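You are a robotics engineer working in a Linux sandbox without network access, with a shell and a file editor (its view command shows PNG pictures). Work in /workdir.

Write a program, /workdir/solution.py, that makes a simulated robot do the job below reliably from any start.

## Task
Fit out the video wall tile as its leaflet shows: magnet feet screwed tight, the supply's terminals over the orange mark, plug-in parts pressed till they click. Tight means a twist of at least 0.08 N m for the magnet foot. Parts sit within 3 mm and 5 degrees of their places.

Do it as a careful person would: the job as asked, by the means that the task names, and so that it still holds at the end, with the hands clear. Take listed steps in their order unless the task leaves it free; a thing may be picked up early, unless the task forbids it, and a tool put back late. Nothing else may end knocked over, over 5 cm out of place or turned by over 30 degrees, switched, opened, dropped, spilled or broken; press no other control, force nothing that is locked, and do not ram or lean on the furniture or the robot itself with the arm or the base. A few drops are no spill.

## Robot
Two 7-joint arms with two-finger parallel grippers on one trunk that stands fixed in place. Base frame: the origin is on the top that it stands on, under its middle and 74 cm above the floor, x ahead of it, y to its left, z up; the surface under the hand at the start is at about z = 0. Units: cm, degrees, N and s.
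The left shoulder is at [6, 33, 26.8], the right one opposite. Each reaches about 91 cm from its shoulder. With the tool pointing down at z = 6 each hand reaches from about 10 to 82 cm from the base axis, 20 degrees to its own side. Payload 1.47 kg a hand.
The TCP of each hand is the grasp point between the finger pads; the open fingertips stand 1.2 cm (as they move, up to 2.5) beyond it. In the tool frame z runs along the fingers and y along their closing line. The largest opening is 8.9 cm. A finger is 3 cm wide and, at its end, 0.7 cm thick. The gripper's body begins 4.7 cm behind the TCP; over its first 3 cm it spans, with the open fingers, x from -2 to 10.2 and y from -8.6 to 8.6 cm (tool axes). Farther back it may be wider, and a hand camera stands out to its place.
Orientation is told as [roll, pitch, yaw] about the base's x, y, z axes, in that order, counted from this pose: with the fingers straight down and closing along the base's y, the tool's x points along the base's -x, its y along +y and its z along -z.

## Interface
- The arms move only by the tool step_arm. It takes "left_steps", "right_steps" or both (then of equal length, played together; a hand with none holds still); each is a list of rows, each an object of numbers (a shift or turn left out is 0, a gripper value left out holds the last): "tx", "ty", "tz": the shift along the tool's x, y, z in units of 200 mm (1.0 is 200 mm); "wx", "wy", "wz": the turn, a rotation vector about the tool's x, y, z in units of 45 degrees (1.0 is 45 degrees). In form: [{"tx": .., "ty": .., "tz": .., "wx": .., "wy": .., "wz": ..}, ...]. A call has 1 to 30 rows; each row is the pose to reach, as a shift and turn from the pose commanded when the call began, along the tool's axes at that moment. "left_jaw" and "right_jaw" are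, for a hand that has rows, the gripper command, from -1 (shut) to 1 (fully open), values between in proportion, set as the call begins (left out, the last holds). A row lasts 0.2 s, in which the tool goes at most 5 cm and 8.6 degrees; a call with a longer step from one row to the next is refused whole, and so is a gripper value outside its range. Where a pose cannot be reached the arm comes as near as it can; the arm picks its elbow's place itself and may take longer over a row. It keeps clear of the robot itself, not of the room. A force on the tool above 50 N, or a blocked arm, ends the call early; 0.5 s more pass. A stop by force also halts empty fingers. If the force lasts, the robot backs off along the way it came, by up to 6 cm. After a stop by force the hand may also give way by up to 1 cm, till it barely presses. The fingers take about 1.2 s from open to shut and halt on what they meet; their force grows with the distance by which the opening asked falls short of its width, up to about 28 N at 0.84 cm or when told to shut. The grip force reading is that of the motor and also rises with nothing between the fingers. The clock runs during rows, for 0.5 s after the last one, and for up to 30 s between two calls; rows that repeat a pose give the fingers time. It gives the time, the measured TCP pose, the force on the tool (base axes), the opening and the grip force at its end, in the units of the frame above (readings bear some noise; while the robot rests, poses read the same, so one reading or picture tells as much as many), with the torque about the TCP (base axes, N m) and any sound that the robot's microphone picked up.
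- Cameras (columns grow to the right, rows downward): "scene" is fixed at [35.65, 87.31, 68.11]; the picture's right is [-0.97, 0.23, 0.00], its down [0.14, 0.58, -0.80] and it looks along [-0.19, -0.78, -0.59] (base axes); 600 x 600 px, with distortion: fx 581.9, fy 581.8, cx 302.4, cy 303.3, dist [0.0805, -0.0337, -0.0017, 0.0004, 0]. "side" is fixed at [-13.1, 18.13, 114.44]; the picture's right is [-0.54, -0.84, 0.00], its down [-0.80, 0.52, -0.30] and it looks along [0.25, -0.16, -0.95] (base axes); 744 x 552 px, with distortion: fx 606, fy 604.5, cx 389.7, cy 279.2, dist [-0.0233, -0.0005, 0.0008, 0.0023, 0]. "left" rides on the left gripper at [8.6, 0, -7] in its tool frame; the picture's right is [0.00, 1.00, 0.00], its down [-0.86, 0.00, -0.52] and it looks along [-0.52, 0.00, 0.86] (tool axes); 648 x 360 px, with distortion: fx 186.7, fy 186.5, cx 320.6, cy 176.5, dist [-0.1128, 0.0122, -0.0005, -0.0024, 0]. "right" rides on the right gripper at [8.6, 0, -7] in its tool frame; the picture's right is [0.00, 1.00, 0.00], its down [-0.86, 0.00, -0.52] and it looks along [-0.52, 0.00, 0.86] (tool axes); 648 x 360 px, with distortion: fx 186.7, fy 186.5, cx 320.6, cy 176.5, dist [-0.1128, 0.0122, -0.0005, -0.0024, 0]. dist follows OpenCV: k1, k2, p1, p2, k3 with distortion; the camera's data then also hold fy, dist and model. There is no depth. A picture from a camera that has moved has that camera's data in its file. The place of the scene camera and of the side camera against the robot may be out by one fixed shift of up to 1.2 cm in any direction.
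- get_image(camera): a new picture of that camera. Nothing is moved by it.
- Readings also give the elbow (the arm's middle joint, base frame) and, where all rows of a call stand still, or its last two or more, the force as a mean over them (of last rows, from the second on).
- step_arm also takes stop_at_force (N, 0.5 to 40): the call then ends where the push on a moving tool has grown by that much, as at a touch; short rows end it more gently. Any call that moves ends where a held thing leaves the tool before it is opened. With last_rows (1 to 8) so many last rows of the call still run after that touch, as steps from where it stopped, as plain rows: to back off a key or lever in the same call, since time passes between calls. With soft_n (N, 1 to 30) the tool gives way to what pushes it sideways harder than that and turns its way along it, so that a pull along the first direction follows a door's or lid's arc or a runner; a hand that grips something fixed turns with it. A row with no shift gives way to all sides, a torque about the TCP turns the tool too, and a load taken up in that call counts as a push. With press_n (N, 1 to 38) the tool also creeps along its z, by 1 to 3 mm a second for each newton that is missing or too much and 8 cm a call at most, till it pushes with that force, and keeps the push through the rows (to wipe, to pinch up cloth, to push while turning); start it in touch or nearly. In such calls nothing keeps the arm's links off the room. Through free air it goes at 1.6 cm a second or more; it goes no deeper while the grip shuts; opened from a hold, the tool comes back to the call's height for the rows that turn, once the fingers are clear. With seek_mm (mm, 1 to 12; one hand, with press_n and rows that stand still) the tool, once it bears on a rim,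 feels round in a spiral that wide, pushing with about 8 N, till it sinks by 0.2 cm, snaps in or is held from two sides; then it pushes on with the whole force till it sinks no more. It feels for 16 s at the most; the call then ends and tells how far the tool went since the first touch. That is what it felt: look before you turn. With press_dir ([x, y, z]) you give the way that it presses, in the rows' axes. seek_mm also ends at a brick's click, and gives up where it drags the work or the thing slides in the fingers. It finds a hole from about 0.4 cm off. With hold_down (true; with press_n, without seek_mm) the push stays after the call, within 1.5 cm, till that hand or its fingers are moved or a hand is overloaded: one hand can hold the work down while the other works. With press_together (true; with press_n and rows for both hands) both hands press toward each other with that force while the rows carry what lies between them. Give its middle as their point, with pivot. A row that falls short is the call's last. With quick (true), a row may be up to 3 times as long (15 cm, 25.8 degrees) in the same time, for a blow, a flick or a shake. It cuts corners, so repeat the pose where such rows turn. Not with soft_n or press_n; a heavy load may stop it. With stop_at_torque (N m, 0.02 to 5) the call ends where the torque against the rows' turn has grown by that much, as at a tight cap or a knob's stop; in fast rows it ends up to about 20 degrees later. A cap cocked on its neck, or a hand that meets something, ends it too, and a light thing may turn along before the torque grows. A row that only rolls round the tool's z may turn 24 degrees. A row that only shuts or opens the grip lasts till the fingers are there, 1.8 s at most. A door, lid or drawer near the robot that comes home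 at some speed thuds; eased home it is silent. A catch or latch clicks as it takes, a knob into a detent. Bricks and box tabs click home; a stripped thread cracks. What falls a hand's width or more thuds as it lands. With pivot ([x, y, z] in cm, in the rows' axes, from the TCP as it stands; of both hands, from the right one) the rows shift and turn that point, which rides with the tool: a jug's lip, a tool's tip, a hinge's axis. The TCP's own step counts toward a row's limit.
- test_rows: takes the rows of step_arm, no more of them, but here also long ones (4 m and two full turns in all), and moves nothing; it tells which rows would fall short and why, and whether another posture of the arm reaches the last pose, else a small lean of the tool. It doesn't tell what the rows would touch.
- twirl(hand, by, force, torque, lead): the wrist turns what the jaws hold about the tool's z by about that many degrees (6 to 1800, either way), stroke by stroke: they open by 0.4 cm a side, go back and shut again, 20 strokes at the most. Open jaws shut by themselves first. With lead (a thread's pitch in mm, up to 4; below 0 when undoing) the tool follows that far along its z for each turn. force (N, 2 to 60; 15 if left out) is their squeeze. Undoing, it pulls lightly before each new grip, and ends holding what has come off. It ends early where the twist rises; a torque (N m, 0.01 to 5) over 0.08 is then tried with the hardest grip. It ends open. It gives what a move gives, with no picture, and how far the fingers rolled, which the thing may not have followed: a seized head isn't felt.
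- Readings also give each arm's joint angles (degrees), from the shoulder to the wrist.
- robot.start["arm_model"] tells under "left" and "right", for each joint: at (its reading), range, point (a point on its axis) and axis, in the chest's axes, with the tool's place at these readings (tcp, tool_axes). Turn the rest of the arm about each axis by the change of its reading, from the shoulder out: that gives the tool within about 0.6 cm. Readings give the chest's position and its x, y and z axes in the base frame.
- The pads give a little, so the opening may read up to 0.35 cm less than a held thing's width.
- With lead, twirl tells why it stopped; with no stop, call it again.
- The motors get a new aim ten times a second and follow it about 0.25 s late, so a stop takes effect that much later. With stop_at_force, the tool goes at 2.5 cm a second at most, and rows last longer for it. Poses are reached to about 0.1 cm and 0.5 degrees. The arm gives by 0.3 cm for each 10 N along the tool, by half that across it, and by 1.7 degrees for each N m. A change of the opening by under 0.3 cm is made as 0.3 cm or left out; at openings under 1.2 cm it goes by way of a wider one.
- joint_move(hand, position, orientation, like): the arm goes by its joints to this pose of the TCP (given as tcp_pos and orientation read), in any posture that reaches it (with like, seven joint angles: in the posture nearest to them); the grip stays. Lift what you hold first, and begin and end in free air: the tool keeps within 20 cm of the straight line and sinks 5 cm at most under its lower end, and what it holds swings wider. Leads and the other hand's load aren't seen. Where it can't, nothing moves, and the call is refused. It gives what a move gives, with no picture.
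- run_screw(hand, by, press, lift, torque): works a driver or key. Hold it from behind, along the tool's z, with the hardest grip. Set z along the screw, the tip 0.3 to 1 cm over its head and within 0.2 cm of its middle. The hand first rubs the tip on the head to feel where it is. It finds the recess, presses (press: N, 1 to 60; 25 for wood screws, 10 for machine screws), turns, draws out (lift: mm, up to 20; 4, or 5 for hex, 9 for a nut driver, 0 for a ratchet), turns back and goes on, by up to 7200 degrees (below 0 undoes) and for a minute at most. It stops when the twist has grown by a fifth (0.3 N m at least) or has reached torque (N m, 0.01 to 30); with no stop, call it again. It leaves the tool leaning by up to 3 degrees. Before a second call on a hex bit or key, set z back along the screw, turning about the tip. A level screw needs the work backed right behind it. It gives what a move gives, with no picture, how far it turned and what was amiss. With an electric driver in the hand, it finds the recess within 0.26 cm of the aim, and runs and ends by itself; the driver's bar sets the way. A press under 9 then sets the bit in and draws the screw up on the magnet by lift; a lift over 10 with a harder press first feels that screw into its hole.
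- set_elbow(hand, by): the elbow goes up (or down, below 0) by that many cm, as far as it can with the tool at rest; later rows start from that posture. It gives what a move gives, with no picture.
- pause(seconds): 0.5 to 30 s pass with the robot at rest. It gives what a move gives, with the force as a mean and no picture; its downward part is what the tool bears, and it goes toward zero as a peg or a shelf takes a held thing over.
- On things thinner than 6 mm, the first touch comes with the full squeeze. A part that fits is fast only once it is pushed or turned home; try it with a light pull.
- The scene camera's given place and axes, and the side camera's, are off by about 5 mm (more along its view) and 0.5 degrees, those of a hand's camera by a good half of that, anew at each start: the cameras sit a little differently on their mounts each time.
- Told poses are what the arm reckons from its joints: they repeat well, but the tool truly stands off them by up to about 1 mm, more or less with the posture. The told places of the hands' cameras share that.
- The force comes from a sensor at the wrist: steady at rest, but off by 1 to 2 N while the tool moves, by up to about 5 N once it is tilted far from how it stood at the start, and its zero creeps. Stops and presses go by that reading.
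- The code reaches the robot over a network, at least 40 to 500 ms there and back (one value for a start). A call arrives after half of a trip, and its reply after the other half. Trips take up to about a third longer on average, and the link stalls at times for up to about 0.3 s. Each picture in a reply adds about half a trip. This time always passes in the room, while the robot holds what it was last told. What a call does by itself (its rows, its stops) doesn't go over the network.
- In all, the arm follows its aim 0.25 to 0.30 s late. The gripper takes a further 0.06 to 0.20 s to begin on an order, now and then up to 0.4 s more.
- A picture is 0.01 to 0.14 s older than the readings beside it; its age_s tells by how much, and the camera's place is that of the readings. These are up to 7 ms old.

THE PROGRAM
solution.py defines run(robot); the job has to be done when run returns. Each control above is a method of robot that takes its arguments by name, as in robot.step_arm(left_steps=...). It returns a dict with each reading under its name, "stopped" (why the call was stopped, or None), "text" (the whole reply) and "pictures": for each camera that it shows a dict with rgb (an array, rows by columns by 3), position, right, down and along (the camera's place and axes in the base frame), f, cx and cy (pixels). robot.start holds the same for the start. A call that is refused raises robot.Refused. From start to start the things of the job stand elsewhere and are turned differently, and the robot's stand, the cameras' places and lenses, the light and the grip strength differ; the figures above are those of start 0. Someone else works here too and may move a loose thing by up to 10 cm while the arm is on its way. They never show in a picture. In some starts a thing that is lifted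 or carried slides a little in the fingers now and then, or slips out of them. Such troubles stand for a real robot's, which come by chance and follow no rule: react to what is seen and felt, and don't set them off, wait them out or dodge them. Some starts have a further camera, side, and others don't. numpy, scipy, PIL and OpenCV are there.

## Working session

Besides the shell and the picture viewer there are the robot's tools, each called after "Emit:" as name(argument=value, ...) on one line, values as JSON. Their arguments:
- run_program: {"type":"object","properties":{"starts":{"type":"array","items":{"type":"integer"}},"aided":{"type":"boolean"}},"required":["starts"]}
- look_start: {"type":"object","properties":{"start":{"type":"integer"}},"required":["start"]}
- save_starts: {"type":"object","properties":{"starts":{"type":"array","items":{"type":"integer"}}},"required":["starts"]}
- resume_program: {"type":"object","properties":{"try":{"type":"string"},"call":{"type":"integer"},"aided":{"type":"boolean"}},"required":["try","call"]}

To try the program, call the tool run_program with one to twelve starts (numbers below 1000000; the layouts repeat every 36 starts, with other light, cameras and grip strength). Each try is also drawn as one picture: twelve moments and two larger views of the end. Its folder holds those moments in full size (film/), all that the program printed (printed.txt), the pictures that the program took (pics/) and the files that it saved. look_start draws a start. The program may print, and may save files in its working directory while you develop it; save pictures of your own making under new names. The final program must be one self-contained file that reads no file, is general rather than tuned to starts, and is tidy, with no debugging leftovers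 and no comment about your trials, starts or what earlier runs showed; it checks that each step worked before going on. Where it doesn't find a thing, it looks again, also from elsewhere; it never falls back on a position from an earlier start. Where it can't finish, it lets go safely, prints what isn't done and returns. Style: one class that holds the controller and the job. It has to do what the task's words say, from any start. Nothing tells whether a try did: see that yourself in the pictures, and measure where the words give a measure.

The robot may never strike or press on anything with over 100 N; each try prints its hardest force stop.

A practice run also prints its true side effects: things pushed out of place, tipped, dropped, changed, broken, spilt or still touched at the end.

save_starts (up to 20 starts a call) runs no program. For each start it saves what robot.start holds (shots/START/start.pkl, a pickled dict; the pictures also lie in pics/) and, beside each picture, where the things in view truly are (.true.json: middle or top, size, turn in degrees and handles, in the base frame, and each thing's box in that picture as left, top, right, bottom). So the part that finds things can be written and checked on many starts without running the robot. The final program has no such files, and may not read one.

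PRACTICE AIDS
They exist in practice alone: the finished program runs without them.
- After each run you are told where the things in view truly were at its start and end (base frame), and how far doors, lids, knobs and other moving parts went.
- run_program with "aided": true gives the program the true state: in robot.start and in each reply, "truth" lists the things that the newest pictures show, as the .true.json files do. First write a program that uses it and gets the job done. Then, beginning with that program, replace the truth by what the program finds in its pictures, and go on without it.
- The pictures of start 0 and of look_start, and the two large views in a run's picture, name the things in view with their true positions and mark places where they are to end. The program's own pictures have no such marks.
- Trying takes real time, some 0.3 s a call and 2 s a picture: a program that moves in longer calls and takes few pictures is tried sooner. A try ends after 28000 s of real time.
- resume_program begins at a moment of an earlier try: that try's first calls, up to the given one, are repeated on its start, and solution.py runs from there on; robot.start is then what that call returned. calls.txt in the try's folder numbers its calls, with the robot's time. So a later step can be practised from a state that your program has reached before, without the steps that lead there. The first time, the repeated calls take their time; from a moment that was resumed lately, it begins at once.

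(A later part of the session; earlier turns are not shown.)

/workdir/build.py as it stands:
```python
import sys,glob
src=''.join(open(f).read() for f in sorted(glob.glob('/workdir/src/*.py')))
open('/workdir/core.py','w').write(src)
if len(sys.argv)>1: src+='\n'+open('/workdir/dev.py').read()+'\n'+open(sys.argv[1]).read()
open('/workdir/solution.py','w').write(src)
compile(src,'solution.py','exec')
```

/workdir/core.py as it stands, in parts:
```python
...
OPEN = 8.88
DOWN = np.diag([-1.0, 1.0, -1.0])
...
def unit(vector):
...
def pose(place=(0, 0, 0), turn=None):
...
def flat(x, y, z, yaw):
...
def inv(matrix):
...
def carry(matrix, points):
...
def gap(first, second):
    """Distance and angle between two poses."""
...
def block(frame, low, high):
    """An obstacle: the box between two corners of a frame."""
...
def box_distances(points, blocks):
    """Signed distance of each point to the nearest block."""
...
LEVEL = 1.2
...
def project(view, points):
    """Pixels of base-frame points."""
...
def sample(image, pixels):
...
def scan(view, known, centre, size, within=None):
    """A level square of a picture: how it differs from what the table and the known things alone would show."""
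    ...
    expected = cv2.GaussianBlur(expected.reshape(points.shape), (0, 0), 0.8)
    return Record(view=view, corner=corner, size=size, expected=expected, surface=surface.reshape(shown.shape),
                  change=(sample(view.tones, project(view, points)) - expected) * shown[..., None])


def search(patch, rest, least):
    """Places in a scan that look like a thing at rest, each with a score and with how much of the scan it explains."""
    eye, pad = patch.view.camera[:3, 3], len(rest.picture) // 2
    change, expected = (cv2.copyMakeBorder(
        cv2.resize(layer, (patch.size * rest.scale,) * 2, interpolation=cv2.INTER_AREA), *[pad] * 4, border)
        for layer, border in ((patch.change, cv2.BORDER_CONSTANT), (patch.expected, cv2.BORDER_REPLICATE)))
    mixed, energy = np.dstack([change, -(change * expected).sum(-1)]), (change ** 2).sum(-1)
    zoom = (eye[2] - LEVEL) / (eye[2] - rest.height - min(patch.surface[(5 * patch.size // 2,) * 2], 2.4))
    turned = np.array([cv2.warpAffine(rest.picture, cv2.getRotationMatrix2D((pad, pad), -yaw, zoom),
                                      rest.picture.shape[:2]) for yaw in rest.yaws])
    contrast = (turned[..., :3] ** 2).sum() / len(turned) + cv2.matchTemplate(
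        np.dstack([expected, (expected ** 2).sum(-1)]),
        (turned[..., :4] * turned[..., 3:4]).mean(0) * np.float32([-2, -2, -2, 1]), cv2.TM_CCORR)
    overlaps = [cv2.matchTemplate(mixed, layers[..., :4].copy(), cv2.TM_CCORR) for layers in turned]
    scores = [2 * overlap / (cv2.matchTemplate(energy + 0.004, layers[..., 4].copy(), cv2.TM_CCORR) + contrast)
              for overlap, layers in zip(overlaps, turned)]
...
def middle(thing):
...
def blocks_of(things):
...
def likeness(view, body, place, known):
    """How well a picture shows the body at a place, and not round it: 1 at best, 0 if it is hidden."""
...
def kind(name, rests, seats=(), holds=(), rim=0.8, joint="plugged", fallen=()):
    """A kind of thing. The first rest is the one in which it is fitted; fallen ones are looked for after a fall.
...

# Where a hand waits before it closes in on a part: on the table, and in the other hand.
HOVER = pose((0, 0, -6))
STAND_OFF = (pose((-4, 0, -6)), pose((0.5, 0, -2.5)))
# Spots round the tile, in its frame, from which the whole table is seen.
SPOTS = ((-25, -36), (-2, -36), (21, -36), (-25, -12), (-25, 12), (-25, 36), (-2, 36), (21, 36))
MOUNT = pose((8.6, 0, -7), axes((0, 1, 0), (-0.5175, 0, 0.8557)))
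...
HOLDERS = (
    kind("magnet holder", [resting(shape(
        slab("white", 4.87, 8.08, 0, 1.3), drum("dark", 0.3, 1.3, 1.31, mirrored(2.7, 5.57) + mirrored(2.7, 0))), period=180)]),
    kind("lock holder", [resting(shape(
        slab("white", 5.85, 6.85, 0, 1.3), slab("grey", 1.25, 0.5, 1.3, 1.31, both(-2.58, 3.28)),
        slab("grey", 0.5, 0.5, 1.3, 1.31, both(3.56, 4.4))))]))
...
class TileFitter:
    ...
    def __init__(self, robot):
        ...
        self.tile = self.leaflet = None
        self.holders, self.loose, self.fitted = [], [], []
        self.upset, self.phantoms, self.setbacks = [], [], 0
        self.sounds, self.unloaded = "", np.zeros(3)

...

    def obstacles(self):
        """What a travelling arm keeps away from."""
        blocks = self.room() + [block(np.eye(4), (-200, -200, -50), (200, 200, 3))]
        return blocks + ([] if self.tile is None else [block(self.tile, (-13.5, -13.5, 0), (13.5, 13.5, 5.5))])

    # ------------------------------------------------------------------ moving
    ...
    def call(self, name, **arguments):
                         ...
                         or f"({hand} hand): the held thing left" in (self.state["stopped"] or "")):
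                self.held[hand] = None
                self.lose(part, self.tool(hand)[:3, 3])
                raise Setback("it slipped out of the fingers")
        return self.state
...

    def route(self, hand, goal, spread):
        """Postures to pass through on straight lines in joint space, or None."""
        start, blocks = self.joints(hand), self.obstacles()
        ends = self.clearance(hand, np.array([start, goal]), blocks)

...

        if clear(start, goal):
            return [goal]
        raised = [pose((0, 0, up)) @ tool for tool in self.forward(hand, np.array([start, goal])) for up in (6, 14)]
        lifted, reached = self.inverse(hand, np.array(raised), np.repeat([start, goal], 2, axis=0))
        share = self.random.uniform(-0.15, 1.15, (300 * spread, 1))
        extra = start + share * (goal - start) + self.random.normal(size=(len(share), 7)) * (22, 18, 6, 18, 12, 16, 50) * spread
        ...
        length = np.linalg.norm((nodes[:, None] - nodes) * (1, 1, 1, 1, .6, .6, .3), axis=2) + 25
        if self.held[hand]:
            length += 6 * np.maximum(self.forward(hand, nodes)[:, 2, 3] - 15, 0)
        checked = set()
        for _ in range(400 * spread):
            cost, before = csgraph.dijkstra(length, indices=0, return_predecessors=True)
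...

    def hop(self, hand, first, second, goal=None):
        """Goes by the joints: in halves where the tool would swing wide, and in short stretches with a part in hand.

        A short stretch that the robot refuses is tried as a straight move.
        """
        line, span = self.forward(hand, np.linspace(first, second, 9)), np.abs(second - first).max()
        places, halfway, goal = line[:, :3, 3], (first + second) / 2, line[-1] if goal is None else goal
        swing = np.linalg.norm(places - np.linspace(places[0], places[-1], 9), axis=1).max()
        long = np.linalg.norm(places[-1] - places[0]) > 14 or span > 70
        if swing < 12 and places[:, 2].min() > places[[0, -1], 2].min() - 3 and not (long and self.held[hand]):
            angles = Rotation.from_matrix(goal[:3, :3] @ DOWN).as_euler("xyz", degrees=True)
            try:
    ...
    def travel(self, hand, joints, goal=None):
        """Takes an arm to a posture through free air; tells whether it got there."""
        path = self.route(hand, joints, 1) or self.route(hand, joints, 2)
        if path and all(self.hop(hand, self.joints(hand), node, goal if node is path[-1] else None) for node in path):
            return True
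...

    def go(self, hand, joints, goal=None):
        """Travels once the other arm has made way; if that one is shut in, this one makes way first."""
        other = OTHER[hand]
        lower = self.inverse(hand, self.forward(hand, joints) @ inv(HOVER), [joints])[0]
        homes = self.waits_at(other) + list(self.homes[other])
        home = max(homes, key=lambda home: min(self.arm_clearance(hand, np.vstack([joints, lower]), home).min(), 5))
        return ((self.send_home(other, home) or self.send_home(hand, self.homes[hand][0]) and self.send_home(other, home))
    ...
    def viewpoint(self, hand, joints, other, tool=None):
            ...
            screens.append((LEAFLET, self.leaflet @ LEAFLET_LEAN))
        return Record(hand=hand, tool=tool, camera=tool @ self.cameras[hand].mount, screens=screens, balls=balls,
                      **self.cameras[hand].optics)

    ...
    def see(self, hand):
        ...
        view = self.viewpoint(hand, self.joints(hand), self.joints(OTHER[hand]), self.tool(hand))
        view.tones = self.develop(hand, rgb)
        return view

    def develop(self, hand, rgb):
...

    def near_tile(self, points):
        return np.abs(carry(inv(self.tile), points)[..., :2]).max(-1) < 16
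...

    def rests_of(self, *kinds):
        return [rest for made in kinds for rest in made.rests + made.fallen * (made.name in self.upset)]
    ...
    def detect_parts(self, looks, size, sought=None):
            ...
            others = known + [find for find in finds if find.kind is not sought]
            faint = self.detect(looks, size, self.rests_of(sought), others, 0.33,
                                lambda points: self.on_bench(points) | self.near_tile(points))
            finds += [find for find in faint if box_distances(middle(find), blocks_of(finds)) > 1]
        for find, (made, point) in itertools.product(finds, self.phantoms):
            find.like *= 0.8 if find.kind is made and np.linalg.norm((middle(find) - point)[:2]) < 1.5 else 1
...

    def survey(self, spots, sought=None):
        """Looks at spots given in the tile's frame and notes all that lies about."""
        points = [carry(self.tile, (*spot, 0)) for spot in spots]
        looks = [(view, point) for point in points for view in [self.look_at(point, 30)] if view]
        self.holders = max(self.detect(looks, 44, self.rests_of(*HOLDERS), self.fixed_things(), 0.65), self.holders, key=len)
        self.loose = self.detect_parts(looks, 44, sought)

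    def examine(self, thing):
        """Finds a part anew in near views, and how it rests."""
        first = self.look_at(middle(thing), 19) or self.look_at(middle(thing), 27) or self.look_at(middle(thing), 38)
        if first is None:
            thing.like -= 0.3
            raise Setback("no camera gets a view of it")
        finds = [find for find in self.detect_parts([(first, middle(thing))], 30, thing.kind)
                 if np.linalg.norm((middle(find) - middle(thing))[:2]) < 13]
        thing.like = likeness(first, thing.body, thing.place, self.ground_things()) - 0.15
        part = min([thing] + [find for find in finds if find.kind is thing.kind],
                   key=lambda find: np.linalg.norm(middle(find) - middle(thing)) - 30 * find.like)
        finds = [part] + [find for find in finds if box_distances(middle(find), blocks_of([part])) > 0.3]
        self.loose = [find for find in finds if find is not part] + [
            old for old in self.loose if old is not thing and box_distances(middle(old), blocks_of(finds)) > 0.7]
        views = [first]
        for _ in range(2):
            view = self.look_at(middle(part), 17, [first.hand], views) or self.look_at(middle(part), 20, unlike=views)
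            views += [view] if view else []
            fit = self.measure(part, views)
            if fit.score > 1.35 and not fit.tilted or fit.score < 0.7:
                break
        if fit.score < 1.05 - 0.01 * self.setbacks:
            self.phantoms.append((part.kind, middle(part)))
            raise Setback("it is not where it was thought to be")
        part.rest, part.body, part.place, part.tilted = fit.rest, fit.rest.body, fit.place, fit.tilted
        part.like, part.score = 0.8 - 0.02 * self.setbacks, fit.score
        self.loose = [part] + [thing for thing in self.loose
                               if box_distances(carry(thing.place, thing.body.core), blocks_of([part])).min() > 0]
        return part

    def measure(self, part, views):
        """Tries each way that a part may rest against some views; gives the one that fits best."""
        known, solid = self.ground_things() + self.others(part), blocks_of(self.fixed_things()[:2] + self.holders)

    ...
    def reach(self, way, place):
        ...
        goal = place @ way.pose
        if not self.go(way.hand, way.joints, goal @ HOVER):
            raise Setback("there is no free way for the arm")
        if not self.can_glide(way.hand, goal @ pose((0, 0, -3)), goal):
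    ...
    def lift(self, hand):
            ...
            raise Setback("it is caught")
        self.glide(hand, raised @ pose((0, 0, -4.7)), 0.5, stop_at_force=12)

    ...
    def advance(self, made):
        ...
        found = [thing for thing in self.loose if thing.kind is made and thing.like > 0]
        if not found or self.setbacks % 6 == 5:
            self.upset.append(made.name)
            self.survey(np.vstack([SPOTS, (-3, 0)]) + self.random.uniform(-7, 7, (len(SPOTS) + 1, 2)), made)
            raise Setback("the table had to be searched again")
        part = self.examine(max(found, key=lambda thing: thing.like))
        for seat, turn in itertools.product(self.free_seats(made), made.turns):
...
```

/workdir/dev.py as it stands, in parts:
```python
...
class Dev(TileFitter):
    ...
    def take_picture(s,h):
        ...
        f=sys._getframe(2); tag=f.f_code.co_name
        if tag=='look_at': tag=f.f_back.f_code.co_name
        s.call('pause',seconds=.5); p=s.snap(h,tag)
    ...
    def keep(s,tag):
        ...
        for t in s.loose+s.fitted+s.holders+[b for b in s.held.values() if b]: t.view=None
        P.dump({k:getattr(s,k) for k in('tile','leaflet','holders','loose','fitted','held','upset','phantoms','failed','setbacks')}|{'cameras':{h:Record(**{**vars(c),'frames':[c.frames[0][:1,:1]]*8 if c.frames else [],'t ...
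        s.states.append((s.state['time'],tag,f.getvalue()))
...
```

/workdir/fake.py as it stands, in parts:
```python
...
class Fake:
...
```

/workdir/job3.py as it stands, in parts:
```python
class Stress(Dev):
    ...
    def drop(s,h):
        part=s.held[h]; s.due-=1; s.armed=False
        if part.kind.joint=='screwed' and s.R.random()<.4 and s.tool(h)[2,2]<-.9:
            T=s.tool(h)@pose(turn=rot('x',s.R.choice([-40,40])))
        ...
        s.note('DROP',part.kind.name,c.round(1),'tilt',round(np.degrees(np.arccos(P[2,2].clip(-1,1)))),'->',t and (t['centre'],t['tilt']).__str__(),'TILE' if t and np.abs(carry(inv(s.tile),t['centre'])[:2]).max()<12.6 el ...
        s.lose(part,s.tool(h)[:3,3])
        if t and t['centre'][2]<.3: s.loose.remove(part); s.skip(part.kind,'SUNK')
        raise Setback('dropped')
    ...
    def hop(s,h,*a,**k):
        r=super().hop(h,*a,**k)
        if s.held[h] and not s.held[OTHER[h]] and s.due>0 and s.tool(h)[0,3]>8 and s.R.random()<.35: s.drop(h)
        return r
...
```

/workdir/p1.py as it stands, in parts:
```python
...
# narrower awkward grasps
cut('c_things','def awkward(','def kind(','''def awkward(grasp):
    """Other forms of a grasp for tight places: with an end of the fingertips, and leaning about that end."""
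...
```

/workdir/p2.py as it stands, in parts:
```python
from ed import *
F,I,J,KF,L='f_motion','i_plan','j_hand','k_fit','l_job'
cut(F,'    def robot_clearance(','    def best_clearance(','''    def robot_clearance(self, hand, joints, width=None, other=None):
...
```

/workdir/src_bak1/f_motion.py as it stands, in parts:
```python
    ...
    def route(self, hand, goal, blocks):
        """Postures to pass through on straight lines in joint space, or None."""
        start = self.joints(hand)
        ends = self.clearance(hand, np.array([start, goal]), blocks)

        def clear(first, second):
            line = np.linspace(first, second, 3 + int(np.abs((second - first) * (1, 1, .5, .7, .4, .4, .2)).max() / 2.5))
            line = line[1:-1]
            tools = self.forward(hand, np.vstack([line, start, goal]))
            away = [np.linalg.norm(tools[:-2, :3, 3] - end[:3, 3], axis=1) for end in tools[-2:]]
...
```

```bash
cd /workdir; cp -r src src_bak4; cat ed.py; cat > e1.py <<'EOF'
from ed import *
sub('f_motion','''    def obstacles(self):
        """What a travelling arm keeps away from."""
        blocks = self.room() + [block(np.eye(4), (-200, -200, -50), (200, 200, 3))]
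        return blocks + ([] if self.tile is None else [block(self.tile, (-13.5, -13.5, 0), (13.5, 13.5, 5.5))])
''','''    def obstacles(self, lower=0.0):
        """What a travelling arm keeps away from; it may pass lower over the table and the tile."""
        blocks = self.room() + [block(np.eye(4), (-200, -200, -50), (200, 200, 3 - lower))]
        return blocks + ([] if self.tile is None else [block(self.tile, (-13.5, -13.5, 0), (13.5, 13.5, 5.5 - lower))])
''')
sub('f_motion','''    def route(self, hand, goal, spread):
        """Postures to pass through on straight lines in joint space, or None."""
        start, blocks = self.joints(hand), self.obstacles()
''','''    def route(self, hand, start, goal, spread):
        """Postures to pass through on straight lines in joint space, or None."""
        blocks = self.obstacles()
''')
sub('f_motion','''        if self.held[hand]:
            length += 6 * np.maximum(self.forward(hand, nodes)[:, 2, 3] - 15, 0)
''','')
sub('f_motion','''    def hop(self, hand, first, second, goal=None):
        """Goes by the joints: in halves where the tool would swing wide, and in short stretches with a part in hand.

        A short stretch that the robot refuses is tried as a straight move.
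        """
''','''    def low_road(self, hand, path):
        """A path brought down to just over what lies below, so that a part that slips does not fall far."""
        line = path[:1]
        for node in path[1:]:
            length = max(gap(*self.forward(hand, [line[-1], node]))[0] / 10, np.abs(node - line[-1]).max() / 50)
            line += list(np.linspace(line[-1], node, 5 + 4 * int(length))[1:])
        tools, sinking = self.forward(hand, line), np.ones(len(line), bool)
        blocks = self.obstacles(1.6) + [(to_box @ pose((0, 0, 1.2)), half) for to_box, half in blocks_of(self.loose)]
        for _ in range(40):
            joints, reached = self.inverse(hand, pose((0, 0, -0.6)) @ tools[sinking], np.array(line)[sinking])
            sinking[sinking] = reached & (self.clearance(hand, joints, blocks) > 2)
            tools[sinking, 2, 3] -= 0.6
            if not sinking.any():
                break
        tools[:, 2, 3] = ndimage.maximum_filter(tools[:, 2, 3], 9)
        joints, reached = self.inverse(hand, tools, line)
        safe = self.clearance(hand, joints, blocks) > np.minimum(self.clearance(hand, line, blocks), 2) - 0.5
        return list(joints[::4]) + path[-1:] if (reached & safe).all() else path

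    def hop(self, hand, first, second, goal=None):
        """Goes by the joints, in halves where the tool would swing wide.

        A short stretch that the robot refuses is tried as a straight move.
        """
''')
sub('f_motion','''        long = np.linalg.norm(places[-1] - places[0]) > 14 or span > 70
        if swing < 12 and places[:, 2].min() > places[[0, -1], 2].min() - 3 and not (long and self.held[hand]):
''','''        if swing < 12 and places[:, 2].min() > places[[0, -1], 2].min() - 3:
''')
sub('f_motion','''        path = self.route(hand, joints, 1) or self.route(hand, joints, 2)
''','''        start = self.joints(hand)
        if self.held[hand] and self.tool(hand)[2, 2] < -0.65:
            start = self.inverse(hand, self.tool(hand) @ LOW_HOVER, [start])[0][0]
        path = self.route(hand, start, joints, 1) or self.route(hand, start, joints, 2)
        if path and self.held[hand]:
            path = self.low_road(hand, [start] + path)
''')
sub('f_motion','''    def go(self, hand, joints, goal=None):
        """Travels once the other arm has made way; if that one is shut in, this one makes way first."""
''','''    def go(self, hand, joints, goal=None, home=None):
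        """Travels once the other arm has made way; if that one is shut in, this one makes way first."""
''')
sub('f_motion','''        homes = self.waits_at(other) + list(self.homes[other])
''','''        homes = self.waits_at(other) + list(self.homes[other]) if home is None else [home]
''')
sub('c_things','''# Where a hand waits before it closes in on a part: on the table, and in the other hand.
HOVER = pose((0, 0, -6))
''','''# Where a hand waits before it comes down, empty and with a part, and before it closes in on a part in the other hand.
HOVER, LOW_HOVER = pose((0, 0, -6)), pose((0, 0, -3.5))
''')
sub('j_hand','''goal @ HOVER):
            raise Setback("there is no free way''','''goal @ (LOW_HOVER if self.held[way.hand] else HOVER)):
            raise Setback("there is no free way''')
sub('j_hand','''raised @ pose((0, 0, -4.7)), 0.5''','''raised @ pose((0, 0, -2)), 0.5''')
sub('g_look','''        return Record(hand=hand, tool=tool, camera''','''        return Record(hand=hand, joints=joints, other=other, tool=tool, camera''')
sub('g_look','''screens=screens, balls=balls,
                      **self''','''screens=screens,
                      balls=balls, **self''')
sub('g_look','''        view.tones = self.develop(hand, rgb)
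        return view
''','''        view.rgb, view.tones = rgb, self.develop(hand, rgb)
        return view

    def see_again(self, old):
        """A picture with both arms as they stood for an earlier one, which is developed anew to match it; or None."""
        if not self.go(old.hand, old.joints, old.tool, old.other):
            return None
        self.set_jaws(old.hand, OPEN)
        view = self.see(old.hand)
        old.camera, old.tones = old.tool @ self.cameras[old.hand].mount, self.develop(old.hand, old.rgb)
        return view
''')
EOF
python3 e1.py; cat t18.py | head -80
```

```text
def sub(p,a,b,n=1):
    p='/workdir/src/'+p+'.py' if '.' not in p else p
    s=open(p).read(); assert s.count(a)>=1,(p,a); open(p,'w').write(s.replace(a,b) if n==0 else s.replace(a,b,n))
def cut(p,a,b,new):
    p='/workdir/src/'+p+'.py' if '.' not in p else p
    s=open(p).read(); i=s.index(a); j=s.index(b,i) if b else len(s); open(p,'w').write(s[:i]+new+s[j:])
"""kinematic rehearsal of the whole job on true layouts"""
from vt import *
from world import *
import world as W
from multiprocessing import Pool
class Reh(TileFitter):
    def log(s,*w): 
        if 'fitted' not in str(w[-1]): s.out.append(' '.join(map(str,w)))
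    def note(s,*w):
        if w[0]=='tight': s.out.append(f'tight {w[1]:.1f} {w[2]:.1f}')
        if w[0]=='no travel' and 0: s.out.append(f'NT {w[1][0]} {s.joints(w[1]).round().astype(int)}>{w[3].round().astype(int)}')
    def see(s,h): return s.viewpoint(h,s.joints(h),s.joints(OTHER[h]))
    def set_jaws(s,h,o): s.robot.st[h+'_width']=o; s.state=s.robot.st
    def can_glide(s,*a): return True
    def glide(s,h,T,*a,**k): s.state=s.robot.setq(h,s.inverse(h,T,[s.joints(h)])[0][0]); return True
    def call(s,name,**a):
        if s.held[a['hand']]: s.zs.append(a['position'][2])
        s.state=getattr(s.robot,name)(**a); return s.state
    def survey(s,spots,sought=None):
        if sought: raise Setback('lost')
        n=sum(bool(s.look_at(carry(s.tile,(*p,0)),30)) for p in spots)
        if n<len(spots): s.out.append(f'survey {n}')
    def examine(s,t):
        a=s.look_at(middle(t),19) or s.look_at(middle(t),28)
        if not a: t.like-=.3; raise Setback('no view')
        b=s.look_at(middle(t),17,[a.hand],[a]) or s.look_at(middle(t),20,unlike=[a])
        if not b or np.degrees(np.arccos(unit(a.camera[:3,3]-middle(t))@unit(b.camera[:3,3]-middle(t))))<15: s.out.append(f'poor views {t.kind.name}')
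        t.like=.75-.02*s.setbacks; return t
    def take(s,p,w):
        s.set_jaws(w.hand,p.kind and w.opening); s.reach(w,p.place); s.set_jaws(w.hand,w.grasp.width); s.n+=1
        if w.cost>6: s.out.append(f'{p.kind.name} take {w.cost:.1f}')
        s.held[w.hand]=p; p.in_hand=inv(w.pose); p.width=w.grasp.width; s.loose=[x for x in s.loose if x is not p]
    def let_go(s,h,P,o): p=s.held[h]; p.place=P; p.like=2; s.loose.append(p); s.held[h]=None; s.set_jaws(h,o); s.glide(h,s.tool(h)@HOVER)
    def put_down(s,h,first=()):
        p=s.held[h]; super().put_down(h,first); p.place=pose((0,0,.5))@p.place; p.tilted=False
    def hand_over(s,g,fit):
        p,t=s.held[g],OTHER[g]; s.set_jaws(t,fit.grasp.width+1.5)
        for o in s.meeting(g,fit):
            if s.go(g,o.giving,o.give) and s.travel(t,o.taking,o.give@o.take@STAND_OFF[0]): break
        else: raise Setback('no meet')
        s.glide(t,o.give@o.take); s.set_jaws(t,fit.grasp.width); s.held[t]=Record(**{**vars(p),'rest':p.kind.rests[0],'body':p.kind.body,'in_hand':inv(o.take)@p.in_hand,'width':fit.grasp.width}); s.held[g]=None; s.glide(g,s.tool(g)@pose((0,0,-9)))
    def install(s,h,seat):
        p,w=s.held[h],s.ways_down(h,s.tile@seat)
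        if not w: raise Setback('cannot be fitted as held')
        if w[0].cost>4.5: s.out.append(f'{p.kind.name} fit {w[0].cost:.1f}')
        s.reach(w[0],s.tile@seat); s.held[h]=None; p.place=s.tile@seat; s.tick_off(p,seat)
    def find_tile(s): pass
    def shove(s,p):
        o=s.shoves(p); s.out.append(f'SHOVE {p.kind.name} {o and o[0].shift.round()}')
        if not o: raise Setback('no shove')
        s.reach(o[0].way,o[0].place); p.place=pose(o[0].shift)@p.place
    def lift(s,h): s.glide(h,s.tool(h)@HOVER)
def one(a):
    n,flip=a; k=world(n,flip); k.__class__=Reh; k.out=[]; k.zs=[]; k.n=0; t0=time.time(); N=len(k.loose)
    for kd in PARTS: 
        m=sum(p.kind is kd for p in k.loose)
        if m<len(kd.seats): k.fitted+=[Record(body=kd.body,place=k.tile@st,seat=st) for st in kd.seats[m:]]
    k.run()
    from collections import Counter
    return f"{n}/{flip} {time.time()-t0:.0f}s picks {k.n}/{N} hops {k.robot.n} z {np.percentile(k.zs,[50,90,100]).round().astype(int)} "+'; '.join(f'{a}'+(f' x{c}' if c>1 else '') for a,c in Counter(k.out).items() if a!='the tile is fitted out')
if __name__=='__main__':
    with Pool(2) as P:
        for r in P.imap(one,eval(sys.argv[1])): print(r,flush=True)
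```

```bash
cd /workdir; cat > e2.py <<'EOF'
from ed import *
sub('b_vision','''    return Record(view=view, corner=corner, size=size, expected=expected, surface=surface.reshape(shown.shape),
                  change=(sample(view.tones, project(view, points)) - expected) * shown[..., None])
''','''    return Record(view=view, corner=corner, size=size, expected=expected, surface=surface.reshape(shown.shape),
                  points=points, change=(sample(view.tones, project(view, points)) - expected) * shown[..., None])


def novelties(patch, old):
    """The spots of a scan that are neither as expected nor as in an older picture from the same place."""
    eye, pixels = patch.view.camera[:3, 3], project(old, patch.points)
    now, square = sample(patch.view.tones, project(patch.view, patch.points)), np.ones((3, 3), np.uint8)
    before = np.clip(now, sample(cv2.erode(old.tones, square), pixels), sample(cv2.dilate(old.tones, square), pixels))
    strength = np.minimum(np.linalg.norm(patch.change, axis=-1), np.linalg.norm(now - before, axis=-1))
    labels, count = ndimage.label(cv2.morphologyEx(np.uint8(cv2.GaussianBlur(strength, (0, 0), 1) > 0.05),
                                                   cv2.MORPH_OPEN, square))
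    spots = []
    for spot in (labels == label for label in range(1, count + 1)):
        point, ground = np.average(patch.points[spot], 0, strength[spot]), np.median(patch.surface[spot])
        spots.append(Record(point=point + (eye - point) * (ground + 1 - LEVEL) / (eye[2] - LEVEL), ground=ground,
                            mass=strength[spot].sum() / 25, steep=unit(eye - point)[2]))
    return spots
''')
sub('c_things','''SPOTS = ((-25, -36), (-2, -36), (21, -36), (-25, -12), (-25, 12), (-25, 36), (-2, 36), (21, 36))''',
'''SPOTS = ((3, -7), (3, 7), (21, 36), (-2, 36), (-25, 36), (-25, 12), (-25, -12), (-25, -36), (-2, -36), (21, -36))''')
sub('e_class','''        self.holders, self.loose, self.fitted = [], [], []
''','''        self.holders, self.loose, self.fitted, self.album, self.missing = [], [], [], [], False
''')
cut('h_find','    def near_tile','    def rests_of','''    def on_bench_or_tile(self, points):
        return self.on_bench(points) | (np.abs(carry(inv(self.tile), points)[..., :2]).max(-1) < 16)

''')
sub('h_find','''others, 0.33,
                                lambda points: self.on_bench(points) | self.near_tile(points))''','''others, 0.33, self.on_bench_or_tile)''')
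cut('h_find','    def survey','    def measure','''    def survey(self, spots, sought=None):
        """Looks at spots given in the tile's frame and notes all that lies about."""
        points = [carry(self.tile, (*spot, 0)) for spot in spots]
        looks = [(view, point) for point in points for view in [self.look_at(point, 30)] if view]
        self.album = self.album or looks
        self.take_stock(looks, sought)

    def take_stock(self, looks, sought=None):
        self.holders = max(self.detect(looks, 44, self.rests_of(*HOLDERS), self.fixed_things(), 0.65), self.holders, key=len)
        self.loose = self.detect_parts(looks, 44, sought)

    def trace(self, made):
        """Takes the pictures of the first survey again: what has turned up since may be a part that has got lost."""
        looks = [(view, point, old) for old, point in self.album for view in [self.see_again(old)] if view]
        self.take_stock([look[:2] for look in looks])
        spots = [spot for view, point, old in looks
                 for spot in novelties(scan(view, self.ground_things(), point, 44, self.on_bench_or_tile), old)]
        rest, finds = made.rests[0], []
        for spot in sorted(spots, key=lambda spot: -spot.mass * spot.steep ** 4):
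            find = Record(kind=made, rest=rest, body=rest.body, traced=True,
                          place=flat(*spot.point[:2], spot.ground, 0) @ rest.pose, like=0.5 + 0.5 * min(spot.mass, 1))
            known = self.fitted + [thing for thing in self.others(find) if thing.kind is not made and thing.like > 0.65]
            if all(np.linalg.norm((middle(other) - spot.point)[:2]) > 1.2 * made.body.radius for other in finds):
                find.like -= 0.45 * (box_distances(spot.point, blocks_of(known)) < 0.6)
                finds.append(find)
        finds = sorted(finds, key=lambda find: -find.like)[:4]
        self.note("traced", *[(*middle(find).round(1), find.like) for find in finds])
        self.loose += finds

    def examine(self, thing):
        """Finds a part anew in near views, and how it rests. One that was traced is looked for on its very spot."""
        first = self.look_at(middle(thing), 19) or self.look_at(middle(thing), 27) or self.look_at(middle(thing), 38)
        if first is None:
            thing.like -= 0.3
            raise Setback("no camera gets a view of it")
        traced, finds = getattr(thing, "traced", False), self.detect_parts([(first, middle(thing))], 30, thing.kind)
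        finds = [find for find in finds if np.linalg.norm((middle(find) - middle(thing))[:2]) < 13]
        thing.like = likeness(first, thing.body, thing.place, self.ground_things()) - 0.15
        part = min([thing] + [find for find in finds if find.kind is thing.kind and not (
            traced and np.linalg.norm((middle(find) - middle(thing))[:2]) > 0.75 * thing.body.radius)],
                   key=lambda find: np.linalg.norm(middle(find) - middle(thing)) - 30 * find.like)
        finds = [part] + [find for find in finds if box_distances(middle(find), blocks_of([part])) > 0.3]
        self.loose = [find for find in finds if find is not part] + [
            old for old in self.loose if old is not thing and box_distances(middle(old), blocks_of(finds)) > 0.7]
        views = [first]
        for _ in range(2):
            view = self.look_at(middle(part), 17, [first.hand], views) or self.look_at(middle(part), 20, unlike=views)
            views += [view] if view else []
            fit = self.measure(part, views)
            if fit.score > 1.35 and not fit.tilted or fit.score < 0.7:
                break
        if fit.score < 1.05 - 0.2 * traced - 0.01 * self.setbacks:
            self.phantoms.append((part.kind, middle(part)))
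            raise Setback("it is not where it was thought to be")
        part.rest, part.body, part.place, part.tilted = fit.rest, fit.rest.body, fit.place, fit.tilted
        part.like, part.traced = 0.8 - 0.02 * self.setbacks, traced
        self.loose = [part] + [thing for thing in self.loose
                               if box_distances(carry(thing.place, thing.body.core), blocks_of([part])).min() > 0]
        return part

''')
sub('h_find','''            finds += [find for find in faint if box_distances(middle(find), blocks_of(finds)) > 1]''',
'''            finds += [find for find in faint if box_distances(middle(find), blocks_of(finds)) > 1
                      and box_distances(middle(find), blocks_of(self.fitted)) > 0]''')
sub('f_motion','''                self.held[hand] = None
                self.lose(part, self.tool(hand)[:3, 3])
''','''                self.held[hand], self.missing = None, True
                self.upset.append(part.kind.name)
''')
sub('l_job','''        if not found or self.setbacks % 6 == 5:
            self.upset.append(made.name)
            self.survey(np.vstack([SPOTS, (-3, 0)]) + self.random.uniform(-7, 7, (len(SPOTS) + 1, 2)), made)
            raise Setback("the table had to be searched again")
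''','''        if self.missing or not found or self.setbacks % 6 == 5:
            self.upset.append(made.name)
            if self.missing or self.setbacks % 12 != 11:
                self.trace(made)
            else:
                self.survey(SPOTS + self.random.uniform(-7, 7, (len(SPOTS), 2)), made)
            self.missing = False
            raise Setback("the table had to be searched again")
''')
sub('job3.py','''s.lose(part,s.tool(h)[:3,3])
        if t and t['centre'][2]<.3: s.loose.remove(part); s.skip(part.kind,'SUNK')''','''s.upset.append(part.kind.name); s.missing=True
        if t and t['centre'][2]<.3: s.missing=False; s.skip(part.kind,'SUNK')''')
sub('job3.py','s.R.random()<.35','s.R.random()<.22')
sub('job3.py','s.R.random()<.4 and','s.R.random()<.2 and')
sub('dev.py',"""P.dump({k:getattr(s,k) for k in('tile',""","""P.dump({k:getattr(s,k) for k in('missing','tile',""")
sub('dev.py',"""if tag=='look_at': tag""","""if tag in('look_at',): tag""")
EOF
python3 e2.py; export OMP_NUM_THREADS=1 OPENBLAS_NUM_THREADS=1; sed -i 's/def lift(s,h): s.glide(h,s.tool(h)@HOVER)/def lift(s,h): s.glide(h,s.tool(h)@LOW_HOVER)/; s/s.loose=\[x for x in s.loose if x is not p\]$/s.loose=[x for x in s.loose if x is not p]; s.lift(w.hand)/' t18.py; time python3 t18.py "[(0,0),(1,0),(2,0),(9,0)]" | cut -c1-300; grep -n "def views" -A22 vt.py; cat st.py
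```

```text
0/0 37s picks 1/15 hops 272 z [11 21 39] survey 9; magnet foot: there is no free way for the arm x30; gave up on the magnet foot; there is no free way for the arm x3
1/0 37s picks 1/15 hops 165 z [ 8  8 39] survey 9; tight 5.2 99.0; locating pin: there is no free way for the arm x4; carrying handle: there is no free way for the arm x4; magnet foot: there is no free way for the arm x30; gave up on the magnet foot; there is no free way for the arm x3
2/0 27s picks 1/15 hops 194 z [10 14 15] magnet foot: there is no free way for the arm x30; gave up on the magnet foot; there is no free way for the arm x3
9/0 31s picks 1/15 hops 160 z [ 8 12 39] magnet foot: there is no free way for the arm x30; gave up on the magnet foot; there is no free way for the arm x3
81:def views(run,start):
82-    """a fitter and views of all pictures of a full run, each with the calibration of its time"""
83-    from fake import Fake
84-    P=load(f'{run}_start{start}'); k=TileFitter(Fake(start%36)); V=[]
85-    for p in P:
86-        k.state=p['rd']; h=p['cam']
87-        if 'mount' in p: k.cameras[h].mount,k.cameras[h].gain,k.tile,k.leaflet=p['mount'],p['gain'],p['tile'],p['leaflet']
88-        v=k.viewpoint(h,k.joints(h),k.joints(OTHER[h]),k.tool(h)); v.focal=np.array([p['f'],p['fy']]); v.centre=np.array([p['cx'],p['cy']]); v.lens=p['dist']
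89-        v.rgb=np.clip(p['rgb']*k.cameras[h].gain,0,255).astype(np.uint8); v.tones=k.develop(h,cv2.GaussianBlur(np.float32(p['rgb']),(0,0),.5)); v.tag=p['tag']; v.truth=p['truth']; v.rd=p['rd']; v.p=p
90-        th=lambda L:[Record(kind=K[n],body=K[n].body,place=T) for n,T in L]
91-        v.fitted,v.holders=th(p.get('fitted',[])),th(p.get('holders',[])); V.append(v)
92-    return k,V
93-def save(ims,cols,w=None): cv2.imwrite('/workdir/v/a.png',mont(ims,cols,w or ims[0].shape[1]))
from vt import *
from fake import Fake
import io
REG=[o for k in PARTS+HOLDERS for o in [k,k.body,*k.rests,*k.fallen,*[r.body for r in k.rests+k.fallen],*k.seats,*k.grasps]]
def state(run,start,t):
    k=TileFitter(Fake(start%36)); L=pickle.load(open(f'/workdir/runs/{run}_start{start}/states.pkl','rb')); t,tag,b=min(L,key=lambda e:abs(e[0]-t))
    U=pickle.Unpickler(io.BytesIO(b)); U.persistent_load=lambda i:REG[i-1]; d=U.load(); d.pop('cameras'); vars(k).update(d); k.note=print; return k
real	1m10.867s
user	2m3.770s
sys	0m6.028s
```

```bash
cd /workdir; grep -n "def joint_move" -A8 fake.py world.py; grep -n "def setq" -A6 fake.py world.py
```

```text
fake.py:10:    def joint_move(s,hand,position,orientation,like): s.n+=1; return s.setq(hand,np.array(like))
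fake.py-11-    def pause(s,seconds): return s.st
fake.py-12-    def get_image(s,camera): return dict(pictures=s.start['pictures'])
fake.py:8:    def setq(s,h,q):
fake.py-9-        T=s.k.forward(h,q)[0]; s.st=dict(s.st); s.st[h+'_joint angles']=list(q); s.st[h+'_tcp_pos']=list(T[:3,3]); s.st[h+'_orientation']=list(Rotation.from_matrix(T[:3,:3]@DOWN).as_euler('xyz',degrees=True)); s.st['stopped']=None; s.st['time']+=2; return s.st
fake.py-10-    def joint_move(s,hand,position,orientation,like): s.n+=1; return s.setq(hand,np.array(like))
fake.py-11-    def pause(s,seconds): return s.st
fake.py-12-    def get_image(s,camera): return dict(pictures=s.start['pictures'])
```

```bash
cd /workdir; export OMP_NUM_THREADS=1 OPENBLAS_NUM_THREADS=1; python3 - <<'EOF'
from ed import *
sub('fake.py',"return s.setq(hand,np.array(like))","return s.setq(hand,s.k.inverse(hand,pose(position,Rotation.from_euler('xyz',orientation,degrees=True).as_matrix()@DOWN),[like])[0][0])")
sub('t18.py',"s.zs.append(a['position'][2])","s.zs.append(carry(s.tool(a['hand'])@s.held[a['hand']].in_hand,s.held[a['hand']].body.corners)[:,2].min())")
sub('t18.py',"np.percentile(k.zs,[50,90,100]).round().astype(int)","np.percentile(k.zs,[0,25,50,75,90,100]).round(1)")
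EOF
head -3 fake.py; time python3 t18.py "[(0,0),(1,0),(2,0),(9,0)]" | cut -c1-300
```

```text
"""kinematic stand-in for the robot, to test planning offline"""
import pickle,copy,numpy as np
from core import *
0/0 59s picks 18/15 hops 283 z [ 3.9  5.6  6.7  8.8  9.5 20.5] survey 9
1/0 59s picks 16/15 hops 267 z [ 4.2  6.4  6.8  9.5 12.4 25.6] survey 9; tight 5.2 99.0
2/0 45s picks 17/15 hops 274 z [ 4.   5.8  6.7  8.8 10.7 17.2] 
9/0 62s picks 17/15 hops 283 z [ 4.   6.5  6.8  9.5 13.3 27.2] power supply fit 4.9
real	2m3.170s
user	3m29.916s
sys	0m10.275s
```

```bash
cd /workdir; export OMP_NUM_THREADS=1 OPENBLAS_NUM_THREADS=1; cat > t40.py <<'EOF'
from t18 import *
def lr(s,h,path):
    r=TileFitter.low_road(s,h,path); p=s.held[h]
    z=[carry(T@p.in_hand,p.body.corners)[:,2].min() for T in s.forward(h,r)]
    print(p.kind.name[:10],len(path),'FALL' if r is path else '',np.round(z,1),np.round(s.forward(h,r)[[0,-1],:2,3]).ravel()); return r
Reh.low_road=lr
def sv(s,spots,sought=None):
    print([p for p in spots if not s.look_at(carry(s.tile,(*p,0)),30)])
Reh.survey=sv
print(one((int(sys.argv[1]),0)))
EOF
python3 t40.py 9 | cut -c1-200
```

```text
[]
magnet foo 2  [6.7 6.7 6.7 7.7] [ 23. -37.  25. -24.]
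magnet foo 2  [6.4 6.5 6.8 6.8 6.7 8.2] [ 15. -20.  39. -25.]
magnet foo 2  [4.1 4.9 5.5 8.8] [26.  4. 38. -6.]
magnet foo 2  [6.3 7.1 6.8 6.7 6.7 8.7] [ 38. -13.  42. -44.]
magnet foo 2  [ 4.1  5.4 26.9 27.2 27.1 17.5  6.6  8.7] [ 32.   7.  21. -44.]
hub board 2  [6.1 6.5 6.7 6.7 8.5] [ 18. -57.  33. -34.]
receiving  2  [4.3 4.3 4.4 6.5 6.8 6.8 6.8 9.2] [ 23. -84.  33. -34.]
hub cover 2  [6.7 6.8 6.8 6.6 8.4] [ 40. -56.  33. -34.]
power supp 2  [4.3 6.5 6.7 6.7 6.8 8.4] [  6. -56.  26. -34.]
power inle 3  [ 4.  18.9 19.9 20.2 13.5 10.1  6.6  6.5  6.6  8.6] [ 40. -71.  21. -29.]
power outl 3  [ 4.1  5.7 13.4 17.  17.4 17.4 14.6  8.7  6.4  6.6  6.6  8.6] [ 57. -64.  21. -39.]
side lock 3  [8.9 8.7 8.  5.  4.7 4.9 4.5 8.7] [  6. -16.  46.  -7.]
side lock 2  [6.9 6.8 6.8 6.6 6.6 8.6] [ 44. -13.  32. -44.]
side lock 2  [4.8 7.7 8.7 8.7] [22.  7. 23.  8.]
side lock 2  [11.1 10.3  4.5  4.6  6.7  6.7  8.6] [ 28.  10.  31. -24.]
locating p 2  [7.6 7.6 7.1 4.8 6. ] [ 27. -19.   6. -12.]
locating p 2  [4.6 5.3 5.5 5.8 8.8] [  4. -14.  28. -15.]
locating p 3  [7.2 7.  9.1 9.  9.  6.6 8.6] [ 34. -18.  42. -29.]
locating p 2  [5.1 5.1 5.  6. ] [14. -9. 13. -8.]
locating p 2  [5.2 8.6 8.8 8.8] [ 12. -10.  23.   2.]
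locating p 3  [6.1 5.5 6.7 6.4 6.5 6.7 6.7 8.6] [ 25.  -3.  42. -39.]
carrying h 2  [13.  13.   9.6 11.7] [50. -4. 42. -6.]
carrying h 2  [8.7 6.9 6.6 7.6 8.6] [ 44. -14.  38. -34.]
9/0 47s picks 17/15 hops 283 z [ 4.   6.5  6.8  9.5 13.3 27.2] power supply fit 4.9
```

```bash
cd /workdir; export OMP_NUM_THREADS=1 OPENBLAS_NUM_THREADS=1; python3 - <<'EOF'
from ed import *
cut('f_motion','''        if clear(start, goal):
''','''        share = self.random''','''        if not self.held[hand] and clear(start, goal):
            return [goal]
        seeds = np.linspace(start, goal, 5)
        straight = self.forward(hand, seeds)
        straight[:, :3, 3] = np.linspace(straight[0, :3, 3], straight[-1, :3, 3], 5)
        lifted, reached = self.inverse(hand, np.vstack([pose((0, 0, up)) @ straight for up in (2, 6, 14)]), np.vstack([seeds] * 3))
''')
sub('f_motion','''        checked = set()
''','''        if self.held[hand]:
            heights = self.forward(hand, (nodes[:, None] + nodes).reshape(-1, 7) / 2)[:, 2, 3].reshape(length.shape)
            length += 15 * np.maximum(np.maximum(heights, heights.diagonal()) - 16, 0)
        checked = set()
''')
EOF
python3 t40.py 9 | cut -c1-200 | awk '{m=0; for(i=1;i<=NF;i++){} print}' | grep " 1[2-9]\.\| 2[0-9]\.[0-9]\|FALL\|picks" | grep -v "^$" | cut -c1-150 | tail -12;  time python3 t18.py "[(0,0),(1,0),(2,0),(5,0)]" | cut -c1-300
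```

```text
magnet foo 2  [6.4 6.5 6.8 6.8 6.7 8.2] [ 15. -20.  39. -25.]
magnet foo 3  [ 4.   4.1  4.9 12.8 12.8 12.3  8.2  6.5  6.4  8.7] [ 32.   7.  21. -44.]
hub board 2  [6.1 6.5 6.7 6.7 8.5] [ 18. -57.  33. -34.]
side lock 3  [9.1 8.6 8.5 5.6 6.2 8.6] [  6. -16.  18.  -8.]
locating p 2  [5.1 5.1 5.  6. ] [14. -9. 13. -8.]
locating p 2  [4.8 5.7 5.8 8.8] [ 12. -10.  22. -15.]
carrying h 2  [13.  11.4  5.2  7.8 10.4 11.6] [ 50.  -4.  16. -12.]
9/0 53s picks 17/15 hops 272 z [ 4.   6.   6.7  8.2  9.5 13. ] power supply fit 4.9
0/0 47s picks 18/15 hops 274 z [ 4.   5.6  6.7  8.   9.5 15.2] survey 9
1/0 52s picks 16/15 hops 258 z [ 4.   6.   6.7  8.7  9.5 13. ] survey 9; tight 5.2 99.0
2/0 37s picks 17/15 hops 274 z [ 3.9  5.8  6.7  7.3  9.5 11.6] 
5/0 40s picks 17/15 hops 258 z [ 4.1  5.8  6.7  7.3  9.5 13. ] 
real	1m33.460s
user	2m45.376s
sys	0m9.844s
```

```bash
cd /workdir; python3 build.py job3.py
```

```text
(no output)
```

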